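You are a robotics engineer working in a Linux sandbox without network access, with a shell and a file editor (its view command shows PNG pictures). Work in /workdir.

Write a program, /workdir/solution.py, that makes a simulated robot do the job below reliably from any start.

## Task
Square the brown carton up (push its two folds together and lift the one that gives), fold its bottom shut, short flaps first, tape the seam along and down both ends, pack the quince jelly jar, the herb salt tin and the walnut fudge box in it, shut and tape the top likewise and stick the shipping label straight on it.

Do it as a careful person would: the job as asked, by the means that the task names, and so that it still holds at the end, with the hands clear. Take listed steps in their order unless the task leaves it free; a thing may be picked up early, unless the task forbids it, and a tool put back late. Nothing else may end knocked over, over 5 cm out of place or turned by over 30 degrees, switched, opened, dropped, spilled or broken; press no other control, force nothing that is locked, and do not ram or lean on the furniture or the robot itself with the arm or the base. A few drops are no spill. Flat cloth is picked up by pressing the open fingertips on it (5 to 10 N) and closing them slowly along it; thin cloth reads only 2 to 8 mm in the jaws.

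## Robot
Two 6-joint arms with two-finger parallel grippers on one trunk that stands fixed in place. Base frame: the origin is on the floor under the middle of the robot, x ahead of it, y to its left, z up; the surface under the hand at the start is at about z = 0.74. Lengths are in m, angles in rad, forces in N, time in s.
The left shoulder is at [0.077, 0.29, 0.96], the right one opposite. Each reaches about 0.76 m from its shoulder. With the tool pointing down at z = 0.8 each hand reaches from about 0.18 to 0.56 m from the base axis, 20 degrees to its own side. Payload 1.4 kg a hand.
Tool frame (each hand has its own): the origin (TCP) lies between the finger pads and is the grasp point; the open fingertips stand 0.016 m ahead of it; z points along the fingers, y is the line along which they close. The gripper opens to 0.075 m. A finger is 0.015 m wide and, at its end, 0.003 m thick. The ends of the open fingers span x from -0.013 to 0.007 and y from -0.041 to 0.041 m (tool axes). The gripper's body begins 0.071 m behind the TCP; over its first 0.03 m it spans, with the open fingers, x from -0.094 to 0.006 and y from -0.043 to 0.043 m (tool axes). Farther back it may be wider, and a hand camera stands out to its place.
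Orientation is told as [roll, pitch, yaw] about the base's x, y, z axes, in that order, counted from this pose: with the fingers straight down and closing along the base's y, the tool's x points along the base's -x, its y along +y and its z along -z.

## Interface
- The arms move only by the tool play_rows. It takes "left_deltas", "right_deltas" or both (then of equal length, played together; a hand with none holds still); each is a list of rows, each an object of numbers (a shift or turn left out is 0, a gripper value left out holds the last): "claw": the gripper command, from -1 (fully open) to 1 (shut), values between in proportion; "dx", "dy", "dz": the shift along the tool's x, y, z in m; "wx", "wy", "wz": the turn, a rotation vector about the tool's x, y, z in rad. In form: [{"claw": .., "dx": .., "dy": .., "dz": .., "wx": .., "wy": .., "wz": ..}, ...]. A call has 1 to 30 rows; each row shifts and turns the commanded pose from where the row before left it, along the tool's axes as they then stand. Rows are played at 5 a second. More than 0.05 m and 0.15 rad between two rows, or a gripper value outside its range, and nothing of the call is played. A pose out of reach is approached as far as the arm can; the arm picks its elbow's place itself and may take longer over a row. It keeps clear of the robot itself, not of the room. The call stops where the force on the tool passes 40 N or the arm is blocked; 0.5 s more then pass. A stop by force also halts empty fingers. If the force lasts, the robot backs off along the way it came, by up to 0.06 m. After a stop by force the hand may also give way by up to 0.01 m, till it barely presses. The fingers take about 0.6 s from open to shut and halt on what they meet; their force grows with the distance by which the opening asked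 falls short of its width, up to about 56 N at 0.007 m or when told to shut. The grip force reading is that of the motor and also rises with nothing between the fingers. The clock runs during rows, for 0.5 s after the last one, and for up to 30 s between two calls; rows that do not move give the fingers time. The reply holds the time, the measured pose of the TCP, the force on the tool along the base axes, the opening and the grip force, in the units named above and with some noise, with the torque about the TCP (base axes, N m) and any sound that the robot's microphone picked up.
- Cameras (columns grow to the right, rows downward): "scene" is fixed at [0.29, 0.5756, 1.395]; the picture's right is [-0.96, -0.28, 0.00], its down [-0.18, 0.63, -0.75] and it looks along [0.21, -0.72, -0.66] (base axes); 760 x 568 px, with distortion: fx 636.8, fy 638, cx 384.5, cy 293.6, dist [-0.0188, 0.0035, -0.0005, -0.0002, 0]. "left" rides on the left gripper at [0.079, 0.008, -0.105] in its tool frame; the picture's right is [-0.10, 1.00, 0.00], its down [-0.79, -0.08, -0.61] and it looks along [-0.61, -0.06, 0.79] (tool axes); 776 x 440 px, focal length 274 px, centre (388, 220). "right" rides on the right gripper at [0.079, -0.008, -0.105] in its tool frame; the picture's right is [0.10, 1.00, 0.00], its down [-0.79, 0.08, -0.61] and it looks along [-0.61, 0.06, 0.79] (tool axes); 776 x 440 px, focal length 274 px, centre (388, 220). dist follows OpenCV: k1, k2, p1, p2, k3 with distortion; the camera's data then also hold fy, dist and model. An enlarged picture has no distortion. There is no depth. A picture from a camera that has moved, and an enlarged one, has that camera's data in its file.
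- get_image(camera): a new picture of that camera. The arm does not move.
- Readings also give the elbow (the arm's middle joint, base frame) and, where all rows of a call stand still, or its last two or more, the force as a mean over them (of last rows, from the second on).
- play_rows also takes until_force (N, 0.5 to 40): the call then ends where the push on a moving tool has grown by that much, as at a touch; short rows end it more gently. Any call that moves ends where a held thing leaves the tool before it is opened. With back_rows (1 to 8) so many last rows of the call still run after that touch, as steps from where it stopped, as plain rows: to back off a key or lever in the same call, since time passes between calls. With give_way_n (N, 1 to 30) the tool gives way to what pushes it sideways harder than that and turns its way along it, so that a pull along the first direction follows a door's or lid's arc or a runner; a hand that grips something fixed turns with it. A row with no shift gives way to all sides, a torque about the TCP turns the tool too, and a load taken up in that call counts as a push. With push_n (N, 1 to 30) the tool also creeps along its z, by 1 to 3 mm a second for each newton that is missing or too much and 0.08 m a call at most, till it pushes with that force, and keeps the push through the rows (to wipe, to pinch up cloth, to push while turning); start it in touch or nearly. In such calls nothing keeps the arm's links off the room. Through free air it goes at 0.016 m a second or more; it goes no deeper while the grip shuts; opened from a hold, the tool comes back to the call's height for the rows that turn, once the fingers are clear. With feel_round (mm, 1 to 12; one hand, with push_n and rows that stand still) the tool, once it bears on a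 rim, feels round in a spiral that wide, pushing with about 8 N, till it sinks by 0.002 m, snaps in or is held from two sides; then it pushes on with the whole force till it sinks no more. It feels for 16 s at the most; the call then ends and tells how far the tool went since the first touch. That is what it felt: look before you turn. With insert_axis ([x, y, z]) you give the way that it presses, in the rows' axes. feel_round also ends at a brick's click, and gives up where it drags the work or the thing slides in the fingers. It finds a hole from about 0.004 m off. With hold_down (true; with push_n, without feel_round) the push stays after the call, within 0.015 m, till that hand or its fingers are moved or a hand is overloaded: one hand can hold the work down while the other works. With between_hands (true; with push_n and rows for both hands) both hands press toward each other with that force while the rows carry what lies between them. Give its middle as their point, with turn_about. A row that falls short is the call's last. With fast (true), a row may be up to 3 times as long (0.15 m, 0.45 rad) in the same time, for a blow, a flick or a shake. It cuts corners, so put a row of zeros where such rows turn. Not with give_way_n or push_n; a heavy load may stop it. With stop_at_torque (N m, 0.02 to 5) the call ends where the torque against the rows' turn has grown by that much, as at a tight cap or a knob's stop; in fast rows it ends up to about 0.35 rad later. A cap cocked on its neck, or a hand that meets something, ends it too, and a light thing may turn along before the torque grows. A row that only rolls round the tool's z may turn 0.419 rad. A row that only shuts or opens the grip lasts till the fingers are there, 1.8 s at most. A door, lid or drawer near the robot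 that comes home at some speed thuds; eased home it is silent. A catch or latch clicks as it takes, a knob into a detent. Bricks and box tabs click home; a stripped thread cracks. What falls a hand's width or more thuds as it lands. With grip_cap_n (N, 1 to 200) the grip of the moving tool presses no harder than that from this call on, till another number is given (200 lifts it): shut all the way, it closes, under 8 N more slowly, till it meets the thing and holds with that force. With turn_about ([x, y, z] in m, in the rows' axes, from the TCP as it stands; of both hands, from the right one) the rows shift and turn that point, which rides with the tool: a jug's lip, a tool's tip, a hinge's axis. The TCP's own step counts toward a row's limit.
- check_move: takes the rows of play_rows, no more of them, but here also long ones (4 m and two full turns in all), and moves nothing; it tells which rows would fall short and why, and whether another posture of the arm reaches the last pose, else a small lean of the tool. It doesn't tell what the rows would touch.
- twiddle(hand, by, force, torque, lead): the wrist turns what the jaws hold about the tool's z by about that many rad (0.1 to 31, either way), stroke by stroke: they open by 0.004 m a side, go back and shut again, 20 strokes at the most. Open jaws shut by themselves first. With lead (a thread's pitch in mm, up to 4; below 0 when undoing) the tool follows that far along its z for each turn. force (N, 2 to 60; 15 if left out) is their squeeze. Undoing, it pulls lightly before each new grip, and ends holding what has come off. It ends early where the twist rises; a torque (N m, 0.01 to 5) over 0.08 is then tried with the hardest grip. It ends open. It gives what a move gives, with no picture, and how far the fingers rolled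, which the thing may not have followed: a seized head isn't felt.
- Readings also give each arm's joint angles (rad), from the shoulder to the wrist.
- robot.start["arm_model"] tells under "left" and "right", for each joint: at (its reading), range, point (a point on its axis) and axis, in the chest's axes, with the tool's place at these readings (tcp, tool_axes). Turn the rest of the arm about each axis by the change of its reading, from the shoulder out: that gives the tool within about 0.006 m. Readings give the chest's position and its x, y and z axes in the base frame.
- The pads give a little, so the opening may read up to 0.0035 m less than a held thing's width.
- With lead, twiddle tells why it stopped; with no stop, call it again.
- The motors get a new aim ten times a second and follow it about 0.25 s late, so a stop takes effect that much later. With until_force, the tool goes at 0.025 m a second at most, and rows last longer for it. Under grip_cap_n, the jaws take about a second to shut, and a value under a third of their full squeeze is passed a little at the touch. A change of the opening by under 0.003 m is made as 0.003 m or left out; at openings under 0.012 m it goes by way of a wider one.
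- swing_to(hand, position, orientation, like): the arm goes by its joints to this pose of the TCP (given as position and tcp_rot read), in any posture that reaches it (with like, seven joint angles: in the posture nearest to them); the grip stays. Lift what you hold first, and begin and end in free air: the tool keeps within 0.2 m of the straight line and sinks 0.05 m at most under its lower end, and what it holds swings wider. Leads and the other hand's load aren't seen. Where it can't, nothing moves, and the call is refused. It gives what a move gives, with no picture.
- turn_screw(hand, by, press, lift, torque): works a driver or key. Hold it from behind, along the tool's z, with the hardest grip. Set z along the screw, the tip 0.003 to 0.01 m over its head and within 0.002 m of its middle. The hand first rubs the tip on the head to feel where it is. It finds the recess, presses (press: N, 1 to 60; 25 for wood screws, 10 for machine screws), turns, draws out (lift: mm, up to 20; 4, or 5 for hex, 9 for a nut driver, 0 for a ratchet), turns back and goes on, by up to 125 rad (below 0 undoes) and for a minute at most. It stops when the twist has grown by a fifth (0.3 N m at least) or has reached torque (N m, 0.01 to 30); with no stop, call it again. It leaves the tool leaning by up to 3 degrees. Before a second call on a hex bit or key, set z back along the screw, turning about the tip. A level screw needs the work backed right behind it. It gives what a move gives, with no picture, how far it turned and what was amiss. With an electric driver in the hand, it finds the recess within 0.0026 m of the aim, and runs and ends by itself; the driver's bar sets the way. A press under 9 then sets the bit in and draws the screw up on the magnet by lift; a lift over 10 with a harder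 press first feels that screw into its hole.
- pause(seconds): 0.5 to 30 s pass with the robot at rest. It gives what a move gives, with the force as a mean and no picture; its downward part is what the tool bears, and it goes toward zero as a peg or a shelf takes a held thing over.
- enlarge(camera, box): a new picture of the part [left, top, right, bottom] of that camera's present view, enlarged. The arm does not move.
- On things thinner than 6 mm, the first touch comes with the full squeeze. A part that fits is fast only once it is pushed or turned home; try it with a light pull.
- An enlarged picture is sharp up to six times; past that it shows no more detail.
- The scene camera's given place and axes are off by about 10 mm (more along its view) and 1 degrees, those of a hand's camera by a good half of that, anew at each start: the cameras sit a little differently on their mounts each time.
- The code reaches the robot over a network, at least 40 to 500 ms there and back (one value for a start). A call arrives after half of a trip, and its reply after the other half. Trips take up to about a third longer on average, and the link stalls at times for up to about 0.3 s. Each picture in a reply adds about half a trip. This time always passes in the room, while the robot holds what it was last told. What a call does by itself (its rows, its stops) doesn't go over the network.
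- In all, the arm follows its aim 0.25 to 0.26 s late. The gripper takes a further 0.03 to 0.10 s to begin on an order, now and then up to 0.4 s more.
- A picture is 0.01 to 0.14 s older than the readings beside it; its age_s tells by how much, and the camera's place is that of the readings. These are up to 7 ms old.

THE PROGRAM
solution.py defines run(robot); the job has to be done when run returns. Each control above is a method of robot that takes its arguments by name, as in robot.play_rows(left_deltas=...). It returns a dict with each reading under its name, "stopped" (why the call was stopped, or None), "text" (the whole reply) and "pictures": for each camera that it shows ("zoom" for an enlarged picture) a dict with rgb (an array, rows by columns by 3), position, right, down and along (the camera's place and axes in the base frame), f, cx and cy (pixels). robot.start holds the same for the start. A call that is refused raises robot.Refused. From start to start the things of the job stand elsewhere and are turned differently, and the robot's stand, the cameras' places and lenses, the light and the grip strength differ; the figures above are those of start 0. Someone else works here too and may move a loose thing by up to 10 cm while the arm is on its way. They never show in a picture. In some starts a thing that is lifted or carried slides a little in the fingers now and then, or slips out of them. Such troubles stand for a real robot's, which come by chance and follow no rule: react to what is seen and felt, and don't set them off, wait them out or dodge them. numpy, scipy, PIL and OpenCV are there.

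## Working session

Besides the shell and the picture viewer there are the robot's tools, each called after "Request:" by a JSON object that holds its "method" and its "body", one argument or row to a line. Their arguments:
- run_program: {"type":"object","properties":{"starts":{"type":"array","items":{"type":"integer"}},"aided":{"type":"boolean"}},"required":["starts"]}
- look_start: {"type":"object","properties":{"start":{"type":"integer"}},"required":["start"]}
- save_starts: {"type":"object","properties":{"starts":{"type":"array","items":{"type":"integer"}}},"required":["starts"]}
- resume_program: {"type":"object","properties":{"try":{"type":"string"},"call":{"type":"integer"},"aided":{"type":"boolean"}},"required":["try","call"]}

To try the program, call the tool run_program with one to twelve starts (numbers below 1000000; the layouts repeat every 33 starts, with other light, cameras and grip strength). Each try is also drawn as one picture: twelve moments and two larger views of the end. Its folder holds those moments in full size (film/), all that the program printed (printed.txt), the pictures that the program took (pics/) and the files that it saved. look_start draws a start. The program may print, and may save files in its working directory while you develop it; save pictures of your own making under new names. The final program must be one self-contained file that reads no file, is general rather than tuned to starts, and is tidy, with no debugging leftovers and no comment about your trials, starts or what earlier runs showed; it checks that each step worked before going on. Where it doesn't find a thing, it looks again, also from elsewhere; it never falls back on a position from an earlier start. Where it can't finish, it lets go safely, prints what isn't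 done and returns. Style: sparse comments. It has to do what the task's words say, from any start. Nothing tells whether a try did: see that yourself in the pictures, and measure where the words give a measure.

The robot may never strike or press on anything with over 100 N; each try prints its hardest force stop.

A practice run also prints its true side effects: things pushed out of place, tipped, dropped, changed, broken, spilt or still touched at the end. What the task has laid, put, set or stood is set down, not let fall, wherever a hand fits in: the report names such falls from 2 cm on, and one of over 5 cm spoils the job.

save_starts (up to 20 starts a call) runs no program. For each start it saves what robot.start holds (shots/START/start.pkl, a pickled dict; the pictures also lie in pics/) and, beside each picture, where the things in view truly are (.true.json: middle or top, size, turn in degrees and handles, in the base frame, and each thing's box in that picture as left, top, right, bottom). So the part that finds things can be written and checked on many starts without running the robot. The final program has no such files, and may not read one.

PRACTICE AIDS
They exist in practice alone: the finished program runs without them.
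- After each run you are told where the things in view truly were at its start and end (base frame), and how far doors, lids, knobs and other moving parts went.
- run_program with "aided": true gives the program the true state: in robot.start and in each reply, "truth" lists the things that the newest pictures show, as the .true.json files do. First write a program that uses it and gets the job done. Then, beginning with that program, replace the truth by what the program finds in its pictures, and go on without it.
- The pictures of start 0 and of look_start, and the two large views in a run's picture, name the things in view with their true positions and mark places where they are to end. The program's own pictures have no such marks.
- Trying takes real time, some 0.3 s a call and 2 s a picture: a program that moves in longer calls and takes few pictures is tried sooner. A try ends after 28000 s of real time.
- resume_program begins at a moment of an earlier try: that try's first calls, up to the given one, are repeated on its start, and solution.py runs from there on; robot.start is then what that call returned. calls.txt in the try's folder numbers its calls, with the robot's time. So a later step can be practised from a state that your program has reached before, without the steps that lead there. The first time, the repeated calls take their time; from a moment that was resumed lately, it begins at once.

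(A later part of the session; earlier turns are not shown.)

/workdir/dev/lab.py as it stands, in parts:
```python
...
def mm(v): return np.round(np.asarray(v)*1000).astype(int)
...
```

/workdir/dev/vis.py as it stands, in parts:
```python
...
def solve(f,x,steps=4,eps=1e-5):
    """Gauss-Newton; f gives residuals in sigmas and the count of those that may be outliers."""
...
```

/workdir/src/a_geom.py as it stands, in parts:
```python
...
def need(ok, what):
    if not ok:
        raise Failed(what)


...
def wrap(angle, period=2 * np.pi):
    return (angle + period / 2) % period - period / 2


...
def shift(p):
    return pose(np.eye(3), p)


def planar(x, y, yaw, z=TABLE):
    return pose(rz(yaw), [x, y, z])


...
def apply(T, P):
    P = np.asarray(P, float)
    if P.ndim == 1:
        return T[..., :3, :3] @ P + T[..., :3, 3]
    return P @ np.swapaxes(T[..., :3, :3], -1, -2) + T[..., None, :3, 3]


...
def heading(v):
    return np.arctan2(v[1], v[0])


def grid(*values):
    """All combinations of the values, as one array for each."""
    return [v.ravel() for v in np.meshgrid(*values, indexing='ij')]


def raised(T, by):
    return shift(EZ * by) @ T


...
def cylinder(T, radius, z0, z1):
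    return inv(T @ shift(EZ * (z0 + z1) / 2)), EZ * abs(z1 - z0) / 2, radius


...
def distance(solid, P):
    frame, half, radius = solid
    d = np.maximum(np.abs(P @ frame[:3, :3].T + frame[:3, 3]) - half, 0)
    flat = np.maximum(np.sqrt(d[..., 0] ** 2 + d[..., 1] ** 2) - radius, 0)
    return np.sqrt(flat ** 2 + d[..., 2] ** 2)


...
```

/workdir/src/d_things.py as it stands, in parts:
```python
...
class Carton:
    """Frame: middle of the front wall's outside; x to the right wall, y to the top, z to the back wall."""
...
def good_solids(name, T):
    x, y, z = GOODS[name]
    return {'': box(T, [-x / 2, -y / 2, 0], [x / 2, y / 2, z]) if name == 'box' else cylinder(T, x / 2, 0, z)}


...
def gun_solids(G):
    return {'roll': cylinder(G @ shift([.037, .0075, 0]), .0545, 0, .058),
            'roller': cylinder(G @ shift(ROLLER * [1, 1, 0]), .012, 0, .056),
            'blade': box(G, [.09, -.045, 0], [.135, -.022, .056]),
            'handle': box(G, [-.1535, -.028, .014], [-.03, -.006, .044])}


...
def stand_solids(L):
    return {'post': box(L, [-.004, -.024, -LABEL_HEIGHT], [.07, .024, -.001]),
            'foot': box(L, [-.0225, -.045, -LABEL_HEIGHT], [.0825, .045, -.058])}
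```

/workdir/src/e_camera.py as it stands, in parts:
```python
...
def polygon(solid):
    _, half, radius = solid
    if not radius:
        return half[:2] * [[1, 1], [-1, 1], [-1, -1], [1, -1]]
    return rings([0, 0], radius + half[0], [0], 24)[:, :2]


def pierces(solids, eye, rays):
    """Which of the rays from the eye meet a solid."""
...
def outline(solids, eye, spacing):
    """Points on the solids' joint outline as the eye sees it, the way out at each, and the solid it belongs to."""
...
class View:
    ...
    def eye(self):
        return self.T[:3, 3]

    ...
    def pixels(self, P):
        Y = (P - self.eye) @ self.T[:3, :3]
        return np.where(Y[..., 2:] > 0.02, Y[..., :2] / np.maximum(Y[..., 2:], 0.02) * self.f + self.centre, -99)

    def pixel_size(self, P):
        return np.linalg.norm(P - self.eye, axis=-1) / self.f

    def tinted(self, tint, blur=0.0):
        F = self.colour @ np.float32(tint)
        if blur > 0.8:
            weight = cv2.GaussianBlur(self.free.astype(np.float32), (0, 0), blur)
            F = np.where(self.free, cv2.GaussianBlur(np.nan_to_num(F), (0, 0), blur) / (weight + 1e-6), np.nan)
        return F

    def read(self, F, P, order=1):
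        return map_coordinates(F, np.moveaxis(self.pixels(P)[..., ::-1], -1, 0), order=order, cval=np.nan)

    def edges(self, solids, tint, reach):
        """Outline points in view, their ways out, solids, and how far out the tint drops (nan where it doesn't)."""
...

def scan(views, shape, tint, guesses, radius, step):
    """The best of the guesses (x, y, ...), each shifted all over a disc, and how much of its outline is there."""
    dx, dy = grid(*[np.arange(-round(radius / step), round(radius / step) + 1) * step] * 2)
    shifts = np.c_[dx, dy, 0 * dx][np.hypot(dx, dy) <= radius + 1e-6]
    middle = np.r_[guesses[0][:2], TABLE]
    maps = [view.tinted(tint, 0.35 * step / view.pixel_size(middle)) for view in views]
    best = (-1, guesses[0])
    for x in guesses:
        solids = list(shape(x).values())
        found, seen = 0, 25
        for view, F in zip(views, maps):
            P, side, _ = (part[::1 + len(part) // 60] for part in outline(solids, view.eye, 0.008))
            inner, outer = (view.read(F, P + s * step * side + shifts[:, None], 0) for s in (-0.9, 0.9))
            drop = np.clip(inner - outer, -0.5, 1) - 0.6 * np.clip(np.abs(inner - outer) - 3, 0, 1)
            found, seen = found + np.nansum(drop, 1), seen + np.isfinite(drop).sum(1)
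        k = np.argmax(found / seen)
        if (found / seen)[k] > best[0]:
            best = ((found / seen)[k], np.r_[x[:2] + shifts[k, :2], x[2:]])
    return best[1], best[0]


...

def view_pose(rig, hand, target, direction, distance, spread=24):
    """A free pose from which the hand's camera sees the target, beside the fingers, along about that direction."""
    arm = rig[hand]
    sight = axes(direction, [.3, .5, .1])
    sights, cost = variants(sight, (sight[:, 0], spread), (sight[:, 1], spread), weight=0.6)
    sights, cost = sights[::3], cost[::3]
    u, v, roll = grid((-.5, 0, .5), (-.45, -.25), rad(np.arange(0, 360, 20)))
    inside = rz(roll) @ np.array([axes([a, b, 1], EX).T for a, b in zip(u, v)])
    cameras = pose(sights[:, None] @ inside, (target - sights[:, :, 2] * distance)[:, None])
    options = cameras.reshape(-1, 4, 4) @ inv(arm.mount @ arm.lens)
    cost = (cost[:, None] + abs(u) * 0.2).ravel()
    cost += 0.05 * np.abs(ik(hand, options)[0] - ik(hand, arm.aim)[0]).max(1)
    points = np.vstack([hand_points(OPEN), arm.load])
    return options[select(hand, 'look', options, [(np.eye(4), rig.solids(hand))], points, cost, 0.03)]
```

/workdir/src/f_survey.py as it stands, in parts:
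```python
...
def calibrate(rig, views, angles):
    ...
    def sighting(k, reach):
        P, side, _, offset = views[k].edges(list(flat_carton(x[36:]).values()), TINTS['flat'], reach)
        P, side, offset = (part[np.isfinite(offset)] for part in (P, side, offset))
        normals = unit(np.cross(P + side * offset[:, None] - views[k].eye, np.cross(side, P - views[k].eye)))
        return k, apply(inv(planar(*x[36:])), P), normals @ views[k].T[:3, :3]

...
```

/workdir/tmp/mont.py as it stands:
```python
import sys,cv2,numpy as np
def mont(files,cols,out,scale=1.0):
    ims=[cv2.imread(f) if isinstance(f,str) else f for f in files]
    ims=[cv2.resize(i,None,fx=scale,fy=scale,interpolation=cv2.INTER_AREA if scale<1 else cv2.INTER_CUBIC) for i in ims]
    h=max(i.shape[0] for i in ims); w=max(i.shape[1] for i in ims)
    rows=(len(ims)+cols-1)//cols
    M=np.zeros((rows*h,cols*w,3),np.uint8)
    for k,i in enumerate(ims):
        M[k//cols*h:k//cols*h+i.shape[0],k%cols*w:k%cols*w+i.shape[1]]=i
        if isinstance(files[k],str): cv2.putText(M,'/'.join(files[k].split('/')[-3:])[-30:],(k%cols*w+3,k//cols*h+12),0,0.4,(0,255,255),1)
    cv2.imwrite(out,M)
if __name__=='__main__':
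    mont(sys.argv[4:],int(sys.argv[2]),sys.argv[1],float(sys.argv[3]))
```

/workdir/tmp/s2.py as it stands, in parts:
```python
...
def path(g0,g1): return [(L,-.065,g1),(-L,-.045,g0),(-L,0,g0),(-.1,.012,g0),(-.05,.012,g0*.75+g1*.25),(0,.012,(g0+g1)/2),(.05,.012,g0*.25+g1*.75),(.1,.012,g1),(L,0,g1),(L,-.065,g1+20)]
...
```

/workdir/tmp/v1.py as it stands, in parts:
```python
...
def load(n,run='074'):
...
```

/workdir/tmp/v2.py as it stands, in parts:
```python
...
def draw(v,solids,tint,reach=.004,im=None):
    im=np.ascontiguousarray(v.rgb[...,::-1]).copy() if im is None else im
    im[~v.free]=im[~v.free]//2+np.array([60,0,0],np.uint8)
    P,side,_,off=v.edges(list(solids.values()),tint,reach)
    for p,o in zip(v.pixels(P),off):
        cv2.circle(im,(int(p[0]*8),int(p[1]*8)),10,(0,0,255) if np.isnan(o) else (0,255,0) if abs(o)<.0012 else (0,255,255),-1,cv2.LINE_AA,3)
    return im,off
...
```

View /workdir/tmp/m.png

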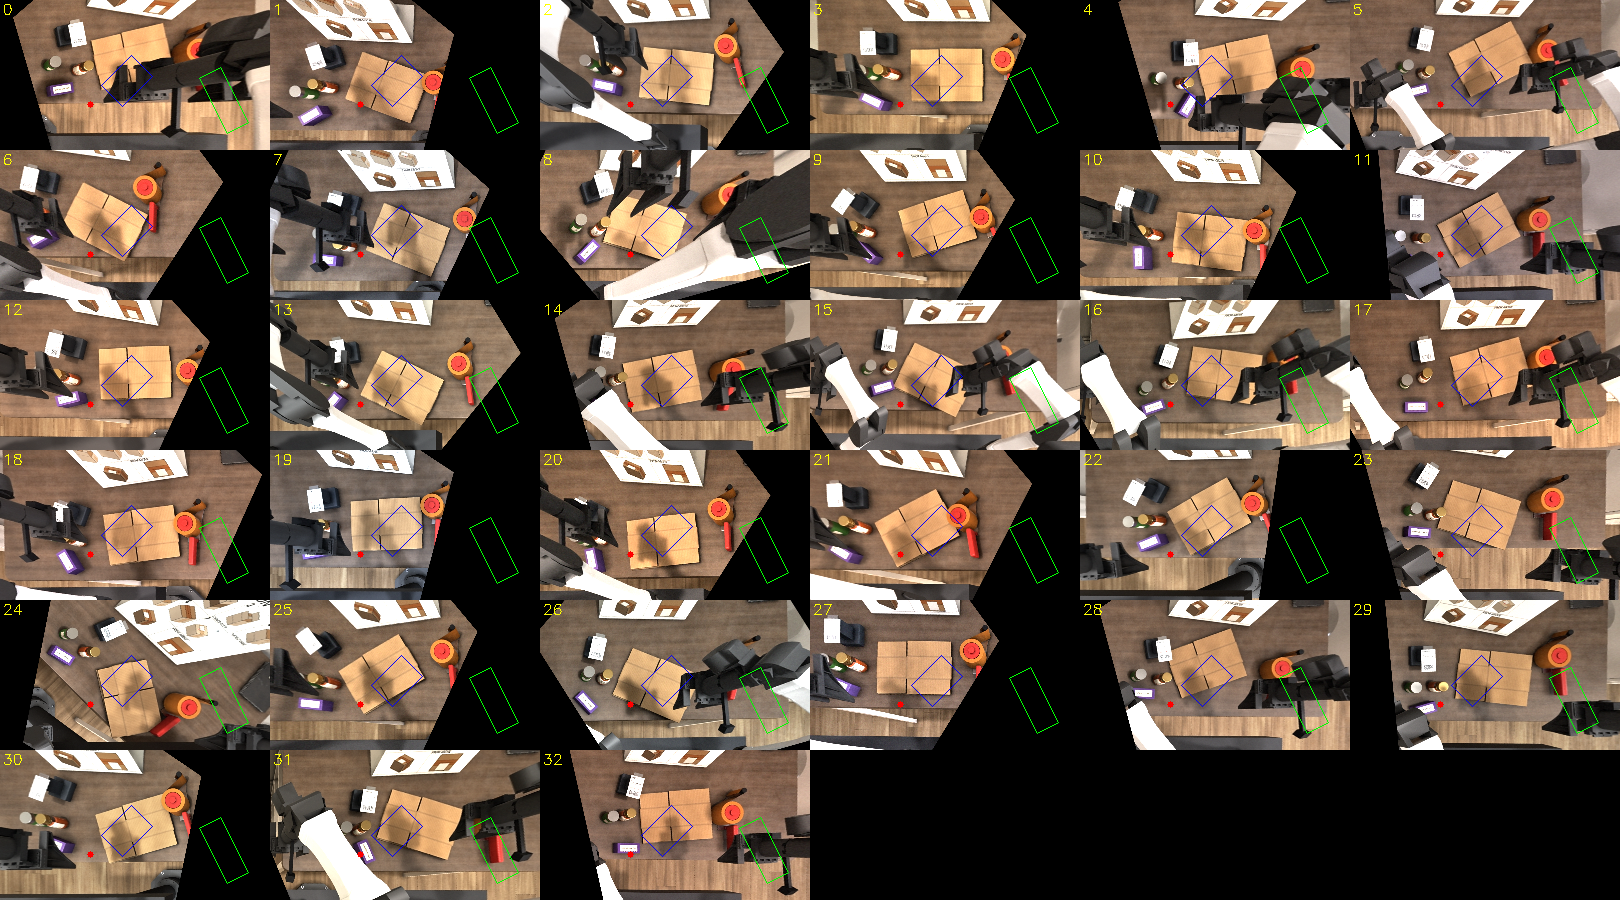

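```bash
cd /workdir; python - <<'E'
s=open('src/e_camera.py').read()
a=s.index('def scan('); b=s.index('def view_pose')
s=s[:a]+'''def scan(views, model, guesses, radius, step):
    """The best of the guesses (x, y, ...), each shifted all over a disc, and how much of its outline is there.

    model(guess) lists the parts of a thing, each as its solids and the tint under which they stand out.
    """
    dx, dy = grid(*[np.arange(-round(radius / step), round(radius / step) + 1) * step] * 2)
    shifts = np.c_[dx, dy, 0 * dx][np.hypot(dx, dy) <= radius + 1e-6]
    middle = np.r_[guesses[0][:2], TABLE]
    maps = [[view.tinted(tint, 0.35 * step / view.pixel_size(middle)) for view in views]
            for _, tint in model(guesses[0])]
    best = (-1, guesses[0])
    for x in guesses:
        found, seen = 0, 25
        for (solids, _), pictures in zip(model(x), maps):
            for view, F in zip(views, pictures):
                P, side, _ = (part[::1 + len(part) // 40] for part in outline(solids, view.eye, 0.008))
                inner, outer = (view.read(F, P + s * step * side + shifts[:, None], 0) for s in (-0.9, 0.9))
                drop = np.clip(inner - outer, -0.5, 1) - 0.6 * np.clip(np.abs(inner - outer) - 3, 0, 1)
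                found, seen = found + np.nansum(drop, 1), seen + np.isfinite(drop).sum(1)
        k = np.argmax(found / seen)
        if (found / seen)[k] > best[0]:
            best = ((found / seen)[k], np.r_[x[:2] + shifts[k, :2], x[2:]])
    return best[1], best[0]


def fit(views, model, x, spread, reaches=(.012, .008, .004, .003)):
    """Fits a model's outline to the views. Returns its numbers, the share of outline found, and their errors."""
    x, first, prior = np.array(x, float), np.array(x, float), np.array(spread) ** -2.0
    for reach in reaches:
        slopes, offsets, weights = [], [], []
        for (solids, tint), *others in zip(model(x), *(model(x + d) for d in np.eye(len(x)) * 1e-5)):
            moves = [inv(np.array([s[0] for s in other])) @ np.array([s[0] for s in solids]) for other, _ in others]
            for view in views:
                P, side, owner, offset = view.edges(solids, tint, reach)
                slopes.append(np.array([((M[owner, :3, :3] @ P[..., None])[..., 0] + M[owner, :3, 3] - P) * side
                                        for M in moves]).sum(-1).T / 1e-5)
                offsets.append(offset)
                weights.append(np.full(len(P), 0.0012 ** -2 * 8 / (30 + len(P))))
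        J, offset, weight = np.vstack(slopes), np.concatenate(offsets), np.concatenate(weights)
        weight, offset = np.where(np.isfinite(offset), weight, 0), np.nan_to_num(offset, nan=1.0)
        step = np.zeros(len(x))
        for _ in range(6):
            w = weight / (1 + ((offset - J @ step) / (reach / 3 + 0.0005)) ** 2) ** 2
            H = J.T @ (J * w[:, None]) + np.diag(prior)
            step = np.linalg.solve(H, J.T @ (w * offset) + prior * (first - x))
        x = x + step
    share = (np.abs(offset - J @ step) < 0.0025).sum() / (len(offset) + 5)
    return x, share, np.sqrt(np.diag(np.linalg.inv(H)))


'''+s[b:]
open('src/e_camera.py','w').write(s)
s=open('src/f_survey.py').read()
s=s.replace("views[k].edges(list(flat_carton(x[36:]).values()), TINTS['flat'], reach)","views[k].edges(*flat_carton(x[36:])[0], reach)")
open('src/f_survey.py','w').write(s)
E
cat > src/g_seeing.py <<'E'
# ---------------------------------------------------------------- seeing the things

# Weights on a view's colours under which each kind of surface stands out from the table by about 1.
CARDBOARD, LIT_CARDBOARD = (0, 3, .5), (0, 1.5, 1.2)
PURPLE, GOLD, GREEN, RED, LIGHT, DARK = (0, -1.5, 0), (-.5, 1.5, 1), (-2.5, .3, 0), (1, -1, 0), (0, -.5, 1), (0, 0, -1)
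FLAT = rad(2)


def plate(T, lo, hi, z):
    return box(T, [*lo, z - 1e-4], [*hi, z])


def flat_carton(x):
    panels = Carton(planar(*x), FLAT).panels()
    return [([plate(T, lo[:2], hi[:2], lo[2]) for name, T, lo, hi in panels if np.ravel(name)[0] in ('left', 'back')],
             LIT_CARDBOARD)]


def appearance(name):
    """The model of a loose thing, by its x, y and yaw."""
    def model(x):
        T = planar(*x)
        if name == 'box':
            return [(list(good_solids(name, T).values()), PURPLE)]
        if name == 'jar':
            return [([cylinder(T, .025, .0749, .075)], GOLD)]
        if name == 'tin':
            return [([cylinder(T, .026, .0599, .06)], (0, 0, 1.3)), ([cylinder(T, .0255, 0, .04)], GREEN)]
        if name == 'gun':
            return [([gun_solids(T)['handle'], cylinder(T @ shift([.037, .0075, 0]), .038, .0539, .054)], RED)]
        return [([plate(T, -np.array(LABEL) / 2, np.array(LABEL) / 2, LABEL_HEIGHT)], LIGHT)]
    return model


SYMMETRY = {'box': np.pi, 'jar': 0, 'tin': 0, 'gun': 2 * np.pi, 'label': np.pi}


def find(views, name, middle, radius):
    """Looks for a thing all over a disc. Returns its x, y and yaw, and the share of its outline that is there."""
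    model, step = appearance(name), 0.008
    yaws = np.arange(0, SYMMETRY[name] + 1e-6, rad(8 if name == 'gun' else 15))
    x = scan(views, model, [(*middle, yaw) for yaw in yaws], radius, step)[0]
    return fit(views, model, x, (.02, .02, .2 if SYMMETRY[name] else 1e-6))[:2]


def find_flat(views):
    """The flat carton's x, y and yaw; the slots between its flaps tell which way round it lies."""
    def sheet(x):
        return [([plate(planar(*x), [-.177, -.125], [.177, .125], .01)], CARDBOARD)]

    x, score = scan(views[::2], sheet, [(.45, -.17, yaw) for yaw in rad(np.arange(0, 180, 8))], 0.3, 0.016)
    need(score > 0.3, 'the flat carton is not to be seen')
    x = fit(views, sheet, x, (.03, .03, .2), (.02, .012))[0]
    ways = [np.r_[x[:2] - rz(yaw)[:2, 0] * SHORT / 2, yaw] for yaw in (x[2], x[2] - np.pi)]
    return max((fit(views, flat_carton, x, (.03, .03, .2)) for x in ways), key=lambda f: f[1])[0]


def map_table(views, things):
    """The corners of the table's top as far as it is seen, and boxes round what else stands on it."""
    cells = np.stack(np.meshgrid(np.arange(10, 90) / 100, np.arange(-100, 55) / 100, [TABLE]), -1)[:, :, 0]
    away = {name: np.min([distance(s, cells + EZ * z) for s in solids.values() for z in (.005, .03)], 0)
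            for name, solids in things.items()}
    nearest = np.min(list(away.values()), 0)
    bare = seen = 0
    for camera in {view.camera for view in views}:
        colours = np.array([[view.read(view.tinted(tint, 2), cells, 0) for tint in np.eye(3)]
                            for view in views if view.camera == camera]).transpose(0, 2, 3, 1)
        usual = np.nanmedian(colours[:, (away['carton'] < 0.06) & (nearest > 0.02)], (0, 1))
        bare = bare + (np.abs(colours - usual) < [.13, .11, .5]).all(-1).sum(0)
        seen = seen + np.isfinite(colours[..., 0]).sum(0)

    def patches(mask, size):
        mask = cv2.morphologyEx(mask.astype(np.uint8), cv2.MORPH_OPEN, np.ones((size, size)))
        return cv2.findContours(mask, cv2.RETR_EXTERNAL, cv2.CHAIN_APPROX_SIMPLE)[0]

    hull = cv2.convexHull(max(patches((bare > 0.45 * seen) | (away['carton'] < 0.004), 5), key=cv2.contourArea))
    top = cv2.erode(cv2.fillConvexPoly(np.zeros(bare.shape, np.uint8), hull, 1), np.ones((5, 5))) > 0
    others = {}
    for k, patch in enumerate(patches(top & (bare < 0.2 * seen) & (nearest > 0.03), 3)):
        middle, size, turn = cv2.minAreaRect(patch)
        half = np.array(size) / 200 + 0.005
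        others[k] = box(planar(*cells[0, 0, :2] + np.array(middle) / 100, rad(turn)), [*-half, 0], [*half, .12])
    return (cells[0, 0, :2] + hull[:, 0] / 100).astype(np.float32), others
E
cat > tmp/v6.py <<'E'
import sys; sys.path.insert(0,'/workdir/tmp')
from v1 import *
from mont import mont
def cal(n):
    g,V,A,T=load(n); W,x=pickle.load(open(f'/workdir/tmp/cal_{n}.pkl','rb'))
    for v,w in zip(V,W): v.T=w.T
    return g,V,T,x
NAMES={'box':'walnut fudge box','jar':'quince jelly jar','tin':'herb salt tin','gun':'red tape gun','label':'shipping label'}
if __name__=='__main__':
  ims=[]
  for n in (3,24,23,10):
    g,V,T,x=cal(n); c=T['brown carton']; M=planar(*x[36:])@inv(planar(*c['centre'][:2],rad(c['yaw']))); things={'carton':Carton(planar(*x[36:]),FLAT).solids()}
    for name,full in NAMES.items():
        t=time.time(); y,share=find(V[::2],name,(.45,-.45) if name=='gun' else (.47,.05),.3); t1=time.time()-t
        y,share,sg=fit(V,appearance(name),y,(.02,.02,.2),(.006,.003)); P=apply(M,T[full]['centre'])
        print(n,name,f'{t1:.0f}s {time.time()-t:.0f}s',mm(P[:2]),((y[:2]-P[:2])*1000).round(1),deg(wrap(y[2]-heading(M[:3,0])-rad(T[full]['yaw']+90*(name=='label')),SYMMETRY[name] or 1e-9)).round(1),share.round(2))
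        G=planar(*y); things[name]=gun_solids(G) if name=='gun' else stand_solids(raised(planar(*y[:2],wrap(y[2],np.pi)),.075)) if name=='label' else good_solids(name,G)
    t=time.time(); hull,others=map_table(V,things); print(time.time()-t,len(others))
    S=.0025; X,Y=np.meshgrid(np.arange(.9,.1,-S),np.arange(.55,-1,-S),indexing='ij'); P=np.stack([X,Y,0*X+.74],-1)
    st=np.array([np.where(np.isfinite(v.read(v.colour[...,0],P,0))[...,None],cv2.remap(np.ascontiguousarray(v.rgb[...,::-1]),*v.pixels(P).astype(np.float32).transpose(2,0,1),cv2.INTER_LINEAR),np.nan) for v in V],np.float32)
    im=np.clip(np.nan_to_num(np.nanmedian(st,0))*1.4,0,255).astype(np.uint8); px=lambda p:np.c_[(.55-p[:,1])/S,(.9-p[:,0])/S].astype(np.int32)
    cv2.polylines(im,[px(hull)],True,(0,255,0),1)
    for s in others.values(): cv2.polylines(im,[px(apply(inv(s[0]),np.c_[polygon(s),np.zeros(4)]))],True,(0,0,255),1)
    ims.append(im)
  mont(ims,2,'/workdir/tmp/m.png',1)
E
python -W ignore tmp/v6.py
```

```text
3 box 3s 3s [321  84] [ 0.7 -0.6] 0.0 0.74
3 jar 0s 0s [450   0] [-0.3 -2.8] -0.0 0.45
3 tin 1s 1s [450 100] [ 0.8 -0.5] -0.0 0.39
3 gun 15s 15s [ 464 -550] [-1.4  2. ] 1.6 0.28
3 label 3s 3s [563  39] [ 0.6 -0.8] -0.6 0.43
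0.2772707939147949 9
24 box 3s 3s [570 170] [ 0.4 -1.4] -0.2 0.49
24 jar 0s 0s [589  50] [-3.3 -3.5] 0.0 0.24
24 tin 1s 1s [676 142] [-1.  -1.3] -0.0 0.23
24 gun 10s 11s [ 295 -381] [-0.5  1.6] 0.4 0.49
24 label 3s 3s [685 -33] [-2.5 -3.2] -0.9 0.27
0.29739999771118164 5
23 box 2s 2s [435 132] [-2.  -1.6] 1.0 0.56
23 jar 0s 0s [522  61] [-2.5 -3.7] 0.0 0.35
23 tin 1s 1s [543 162] [-1.5 -2. ] 0.0 0.32
23 gun 11s 11s [ 546 -488] [0.8 3.4] 2.0 0.35
23 label 3s 3s [684 124] [-1.6 -1.5] -0.1 0.31
0.23263144493103027 9
10 box 3s 3s [289 108] [ 0.8 -1.5] 0.2 0.75
10 jar 0s 0s [402  49] [-0.8 -1.3] 0.0 0.5
10 tin 1s 1s [420 181] [ 1.  -0.8] 0.0 0.44
10 gun 11s 11s [ 383 -459] [-2.2  1.6] 2.1 0.51
10 label 3s 3s [534 120] [ 0.1 -1.2] 0.6 0.4
0.23112988471984863 7
```

View /workdir/tmp/m.png

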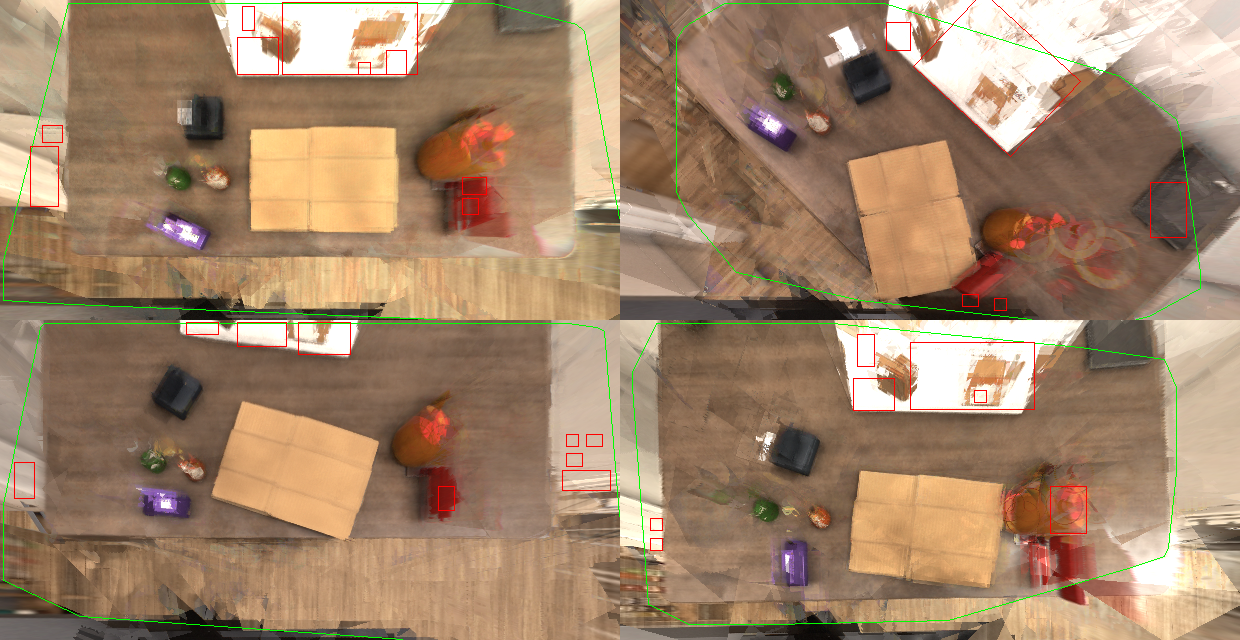

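```bash
cd /workdir; python - <<'E'
s=open('src/g_seeing.py').read()
a=s.index('def map_table')
s=s[:a]+'''def map_table(views, things):
    """The corners of the table's top as far as it is seen, and boxes round what else stands on it."""
    cells = np.stack(np.meshgrid(np.arange(10, 90) / 100, np.arange(-100, 55) / 100, [TABLE]), -1)[:, :, 0]
    known = [solid for solids in things.values() for solid in solids.values()]
    away = np.min([distance(solid, cells + EZ * z) for solid in known for z in (.005, .03)], 0)
    beside = np.min([distance(solid, cells) for solid in things['carton'].values()], 0) < 0.06
    layers = []
    for camera in HANDS:
        colours = np.array([np.where(pierces(known, view.eye, cells.reshape(-1, 3) - view.eye).reshape(away.shape),
                                     np.nan, [view.read(view.tinted(tint, 2), cells, 0) for tint in np.eye(3)])
                            for view in views if view.camera == camera])
        layers += list(colours - np.nanmedian(colours[..., beside & (away > 0.02)], (0, 2))[:, None, None])
    _, yellow, light = np.ma.median(np.ma.masked_invalid(layers), 0).filled(0)
    seen = np.isfinite(layers).any((0, 1))
    bare = (yellow + 0.5 * light < 0.2) & (light > -0.55)

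    def patches(mask, size):
        mask = cv2.morphologyEx(mask.astype(np.uint8), cv2.MORPH_OPEN, np.ones((size, size)))
        return cv2.findContours(mask, cv2.RETR_EXTERNAL, cv2.CHAIN_APPROX_SIMPLE)[0]

    hull = cv2.convexHull(max(patches(bare & (seen | (away < 0.1)), 7), key=cv2.contourArea))
    top = cv2.erode(cv2.fillConvexPoly(np.zeros(bare.shape, np.uint8), hull, 1), np.ones((7, 7))) > 0
    others = {}
    for k, patch in enumerate(patches(top & ~bare & (away > 0.03), 3)):
        middle, size, turn = cv2.minAreaRect(patch)
        half = np.array(size) / 200 + 0.005
        others[k] = box(planar(*cells[0, 0, :2] + np.array(middle) / 100, rad(turn)), [*-half, 0], [*half, .12])
    return (cells[0, 0, :2] + hull[:, 0] / 100).astype(np.float32), others
'''
open('src/g_seeing.py','w').write(s)
s=open('tmp/v6.py').read()
a=s.index("        t=time.time(); y,share=find"); b=s.index("        G=planar(*y)")
s=s[:a]+'''        y=np.r_[apply(M,T[full]['centre'])[:2],heading(M[:3,0])+rad(T[full]['yaw']+90*(name=='label'))]; y0=y
        y,share,sg=fit(V,appearance(name),y,(.02,.02,.2),(.006,.004,.003)); out=[]
        for solids,tint in appearance(name)(y0 if name=='gun' else y):
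            E=[(v,*v.edges(solids,tint,.006)) for v in V]
            for k,so in enumerate(solids):
                off=np.concatenate([o[w==k] for v,P,sd,w,o in E]); sd=np.vstack([sd[w==k] for v,P,sd,w,o in E])@so[0][:3,:3].T
                out.append([round(np.isfinite(off).mean(),2),*[float((np.nanmedian(off[sd@d>.7])*1000).round(1)) for d in (EX,-EX,EY,-EY,EZ,-EZ)]])
        print(n,name,((y-y0)*[1000,1000,57]).round(1),share.round(2),np.array(out).tolist())
'''+s[b:]
open('tmp/v6.py','w').write(s)
E
python -W ignore tmp/v6.py
```

```text
3 box [ 0.7 -0.6  0. ] 0.75 [[0.98, -0.4, -0.1, -0.1, -0.2, -0.2, -0.1]]
3 jar [-0.3  0.2  0. ] 0.45 [[0.78, -0.2, -3.1, -1.2, -1.6, -2.4, 1.5]]
3 tin [ 0.9 -0.2 -0.5] 0.4 [[0.75, 1.9, 0.6, 0.9, 0.6, 0.0, 2.6], [0.55, 0.1, 0.3, -0.2, 0.4, -2.9, -0.1]]
3 gun [-1.   1.3  1.2] 0.27 [[0.61, 3.4, -3.1, -0.8, -0.6, -1.0, -0.4], [0.63, -1.4, -2.2, -0.3, -2.4, -3.2, 1.1]]
3 label [ 0.8 -0.4 -0.1] 0.43 [[0.82, -0.5, 1.9, 0.2, 2.1, -0.3, 2.9]]
0.5178525447845459 10
24 box [ 0.1 -1.2 -0.1] 0.49 [[0.88, -0.3, 2.6, -0.6, -1.2, -0.8, -1.0]]
24 jar [-4.  -0.9  0. ] 0.22 [[0.64, -0.0, -1.6, -0.2, -2.9, -3.0, 2.2]]
24 tin [-1.1 -1.1  0. ] 0.23 [[0.62, 0.1, 0.3, -0.2, -0.3, -2.3, 3.2], [0.41, -0.3, 0.3, 0.4, -0.4, -3.4, 0.1]]
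24 gun [-0.6  1.5  0.3] 0.48 [[0.92, 3.1, -0.7, 0.0, -1.9, -0.4, -0.9], [0.88, -2.9, 1.3, -0.0, -2.8, -2.0, 0.5]]
24 label [-1.5 -1.4  0.2] 0.26 [[0.71, 0.7, -0.8, 0.7, -0.2, -1.1, 2.1]]
0.6157946586608887 7
23 box [-2.2 -1.6  0.8] 0.57 [[0.89, -0.1, -0.0, 0.1, -0.4, 0.1, -2.3]]
23 jar [-2.4 -2.3  0. ] 0.35 [[0.71, -2.6, -1.2, -2.1, -1.6, -1.8, 1.3]]
23 tin [-1.5 -2.   2.1] 0.32 [[0.7, 0.6, 1.8, 0.4, 0.1, -0.0, 2.1], [0.54, 0.4, 0.2, -0.4, -0.4, -1.9, -1.3]]
23 gun [0.7 2.3 1.5] 0.33 [[0.72, 3.6, -2.7, -0.6, -1.3, -1.1, 0.1], [0.69, -1.4, -1.3, 1.2, -4.5, -3.0, 1.1]]
23 label [-1.5 -1.5 -0.1] 0.31 [[0.74, 0.4, 1.6, 0.3, -0.2, -0.2, 1.7]]
0.8319668769836426 13
10 box [ 0.8 -1.5  0.3] 0.74 [[0.97, -0.9, -0.7, -0.2, -0.0, -0.1, 0.0]]
10 jar [-0.8 -1.3  0. ] 0.51 [[0.8, -1.5, -1.3, -0.1, -3.5, -1.5, -0.1]]
10 tin [ 1.  -0.5  1.3] 0.45 [[0.76, 0.3, 1.2, 0.4, 0.4, -0.5, 1.4], [0.56, 0.9, 0.6, -0.9, -0.7, nan, 0.1]]
10 gun [-2.5  0.9  1.8] 0.53 [[0.75, 3.1, -0.6, -2.1, -0.7, -1.5, -0.6], [0.83, -2.0, 2.0, 1.6, -1.3, -2.0, 0.7]]
10 label [-1.4 -0.5  0.1] 0.43 [[0.86, 1.7, 0.6, 1.9, -0.3, -0.4, 0.7]]
0.47153234481811523 5
```

View /workdir/tmp/m.png

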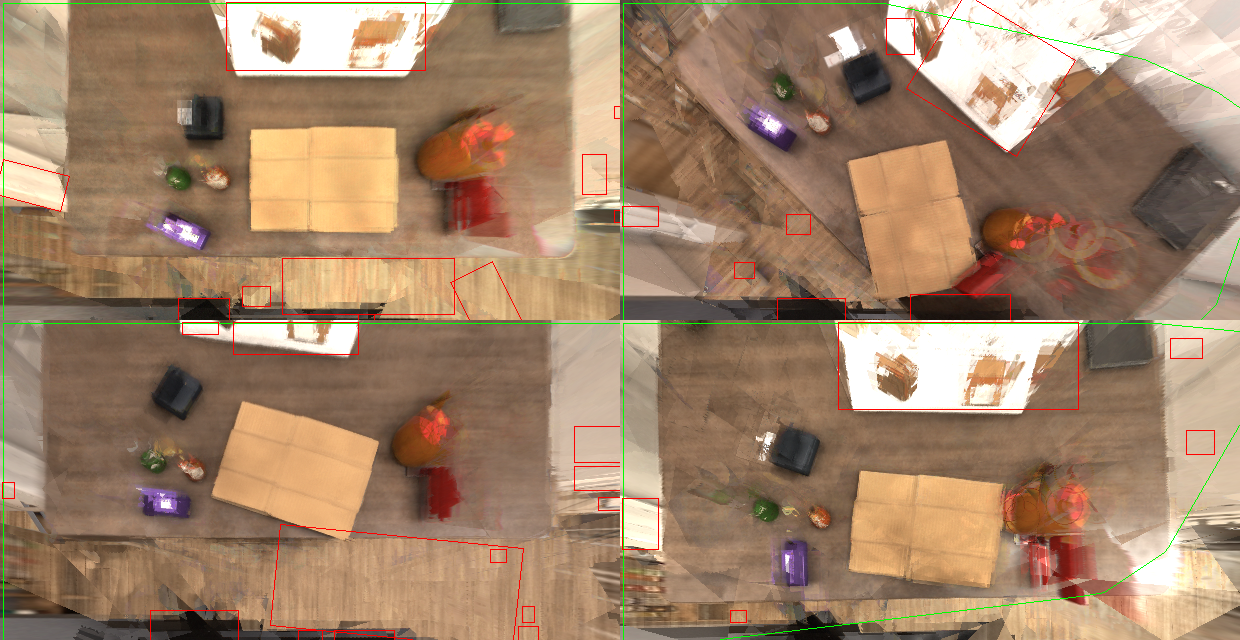

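```bash
cd /workdir; python - <<'E'
s=open('src/g_seeing.py').read()
a=s.index('def map_table')
s=s[:a]+'''def plan_view(views, things):
    """Cells on the table's plane, and how much lighter than the table each mostly looks (nan at known things)."""
    cells = np.stack(np.meshgrid(np.arange(10, 90) / 100, np.arange(-100, 55) / 100, [TABLE]), -1)[:, :, 0]
    known = [solid for solids in things.values() for solid in solids.values()]
    away = np.min([distance(solid, cells + EZ * z) for solid in known for z in (.005, .03)], 0)
    beside = np.min([distance(solid, cells) for solid in things['carton'].values()], 0) < 0.06
    layers = []
    for camera in HANDS:
        light = np.array([np.where(pierces(known, view.eye, cells.reshape(-1, 3) - view.eye).reshape(away.shape),
                                   np.nan, view.read(view.tinted((0, 1, 1), 1.5), cells, 0))
                          for view in views if view.camera == camera])
        layers += list(light - np.nanmedian(light[:, beside & (away > 0.02)]))
    return cells, np.where(away > 0.025, np.ma.median(np.ma.masked_invalid(layers), 0).filled(np.nan), np.nan)


def map_table(views, things, middle):
    """A frame on the table's right front corner (x to the back), its width, and boxes round unknown things on it."""
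    cells, light = plan_view(views, things)
    along, deep = np.meshgrid(np.arange(-100, 101) / 100, np.arange(-35, 36) / 100)

    def turned(yaw):
        P = apply(planar(*middle, yaw), np.stack([deep, along, 0 * deep], -1))
        return map_coordinates(light, (P - cells[0, 0])[..., 1::-1].transpose(2, 0, 1) * 100, order=1, cval=np.nan)

    def edge(F):
        step = np.nansum(np.clip(F[:-2] - F[2:], -0.25, 0.25), 1)
        return step.max(), step.argmax() + 1

    yaw = max(rad(np.arange(-60, 60, 1.0)), key=lambda yaw: edge(turned(yaw)[:30, 50:150])[0])
    F = turned(yaw)
    front = edge(F[:30, 50:150])[1]
    right, left = (1 - edge(side[:70])[1] / 100 for side in (F[front:].T, F[front:].T[::-1]))
    table, others = planar(*middle, yaw) @ shift([deep[front, 0], -right, 0]), {}
    x, y, _ = np.moveaxis(apply(inv(table), cells), -1, 0)
    odd = (x > 0.03) & (y > 0.03) & (y < right + left - 0.03) & ((light > 0.6) | (light < -0.45))
    odd = cv2.morphologyEx(odd.astype(np.uint8), cv2.MORPH_OPEN, np.ones((3, 3)))
    for k, patch in enumerate(cv2.findContours(odd, cv2.RETR_EXTERNAL, cv2.CHAIN_APPROX_SIMPLE)[0]):
        centre, size, turn = cv2.minAreaRect(patch)
        half = np.array(size) / 200 + 0.005
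        T = planar(*cells[0, 0, :2] + np.array(centre) / 100, rad(turn))
        others[k] = box(T, [*-half, 0], [*half, min(half.max(), 0.2)])
    return table, right + left, others
'''
s=s.replace("cylinder(T, .025, .0749, .075)","cylinder(T, .0235, .0749, .075)")
open('src/g_seeing.py','w').write(s)
s=open('src/d_things.py').read()
s=s.replace("'handle': box(G, [-.1535, -.028, .014], [-.03, -.006, .044])","'handle': box(G, [-.1535, -.028, .014], [-.03, -.006, .044])")
open('src/d_things.py','w').write(s)
s=open('tmp/v6.py').read()
s=s.replace("hull,others=map_table(V,things); print(time.time()-t,len(others))","tb,wd,others=map_table(V,things,Carton(planar(*x[36:]),FLAT).middle()[:2]); hull=apply(tb,[[0,0,0],[0,wd,0],[.6,wd,0],[.6,0,0]]); print(time.time()-t,len(others),wd)")
s=s.replace("        print(n,name,","        if name in('gun','jar'): print(n,name,")
s=s.replace("appearance(name)(y0 if name=='gun' else y)","appearance(name)(y0)")
s=s.replace("    st=np.array(","    cv2.imwrite(f'/workdir/tmp/g{n}.png',np.hstack([cv2.resize(cv2.getRectSubPix(draw(v,appearance('gun')(y0g)[0][0]),(260,260),tuple(map(float,v.pixels(np.r_[y0g[:2],.77]+rz(y0g[2])@[-.04,0,0])))),(400,400)) for v in sorted(V,key=lambda v:v.pixel_size(np.r_[y0g[:2],.77]))[1:5]]))\n    st=np.array(")
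s=s.replace("        G=planar(*y)","        if name=='gun': y0g=y0\n        G=planar(*y)")
s=s.replace("if __name__","def draw(v,solids):\n    im=np.ascontiguousarray(v.rgb[...,::-1]).copy()\n    for p in v.pixels(outline(solids,v.eye,.006)[0]): cv2.circle(im,(int(p[0]*8),int(p[1]*8)),6,(0,255,0),-1,cv2.LINE_AA,3)\n    return im\nif __name__")
s=s.replace("mont(ims,2,'/workdir/tmp/m.png',1)","mont(ims,4,'/workdir/tmp/m.png',.645); a=cv2.imread('/workdir/tmp/m.png'); b=cv2.imread('/workdir/tmp/g3.png'); w=min(a.shape[1],b.shape[1]); cv2.imwrite('/workdir/tmp/m.png',np.vstack([a[:,:w],b[:,:w]]))")
open('tmp/v6.py','w').write(s)
E
python -W ignore tmp/v6.py
```

```text
3 jar [-0.3 -1.5  0. ] 0.62 [[0.8, 1.0, -1.5, -0.2, -0.1, -1.6, 2.4]]
3 gun [-1.   1.3  1.2] 0.27 [[0.61, 3.4, -3.1, -0.8, -0.6, -1.0, -0.4], [0.63, -1.4, -2.2, -0.3, -2.4, -3.2, 1.1]]
0.3946223258972168 4 1.27
24 jar [-4.4 -2.8  0. ] 0.28 [[0.62, 1.7, -2.3, -1.6, 0.7, -3.7, 3.5]]
24 gun [-0.6  1.5  0.3] 0.48 [[0.92, 3.1, -0.7, 0.0, -1.9, -0.4, -0.9], [0.88, -2.9, 1.3, -0.0, -2.8, -2.0, 0.5]]
0.6587729454040527 5 1.3
23 jar [-2.8 -2.4  0. ] 0.44 [[0.74, 1.2, -2.5, -2.0, 1.2, -2.5, 2.1]]
23 gun [0.7 2.3 1.5] 0.33 [[0.72, 3.6, -2.7, -0.6, -1.3, -1.1, 0.1], [0.69, -1.4, -1.3, 1.2, -4.5, -3.0, 1.1]]
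0.6165139675140381 4 1.27
10 jar [ 1.  -2.2  0. ] 0.6 [[0.84, 0.9, -1.4, 0.8, -1.9, -1.7, 1.1]]
10 gun [-2.5  0.9  1.8] 0.53 [[0.75, 3.1, -0.6, -2.1, -0.7, -1.5, -0.6], [0.83, -2.0, 2.0, 1.6, -1.3, -2.0, 0.7]]
0.6604773998260498 5 1.26
```

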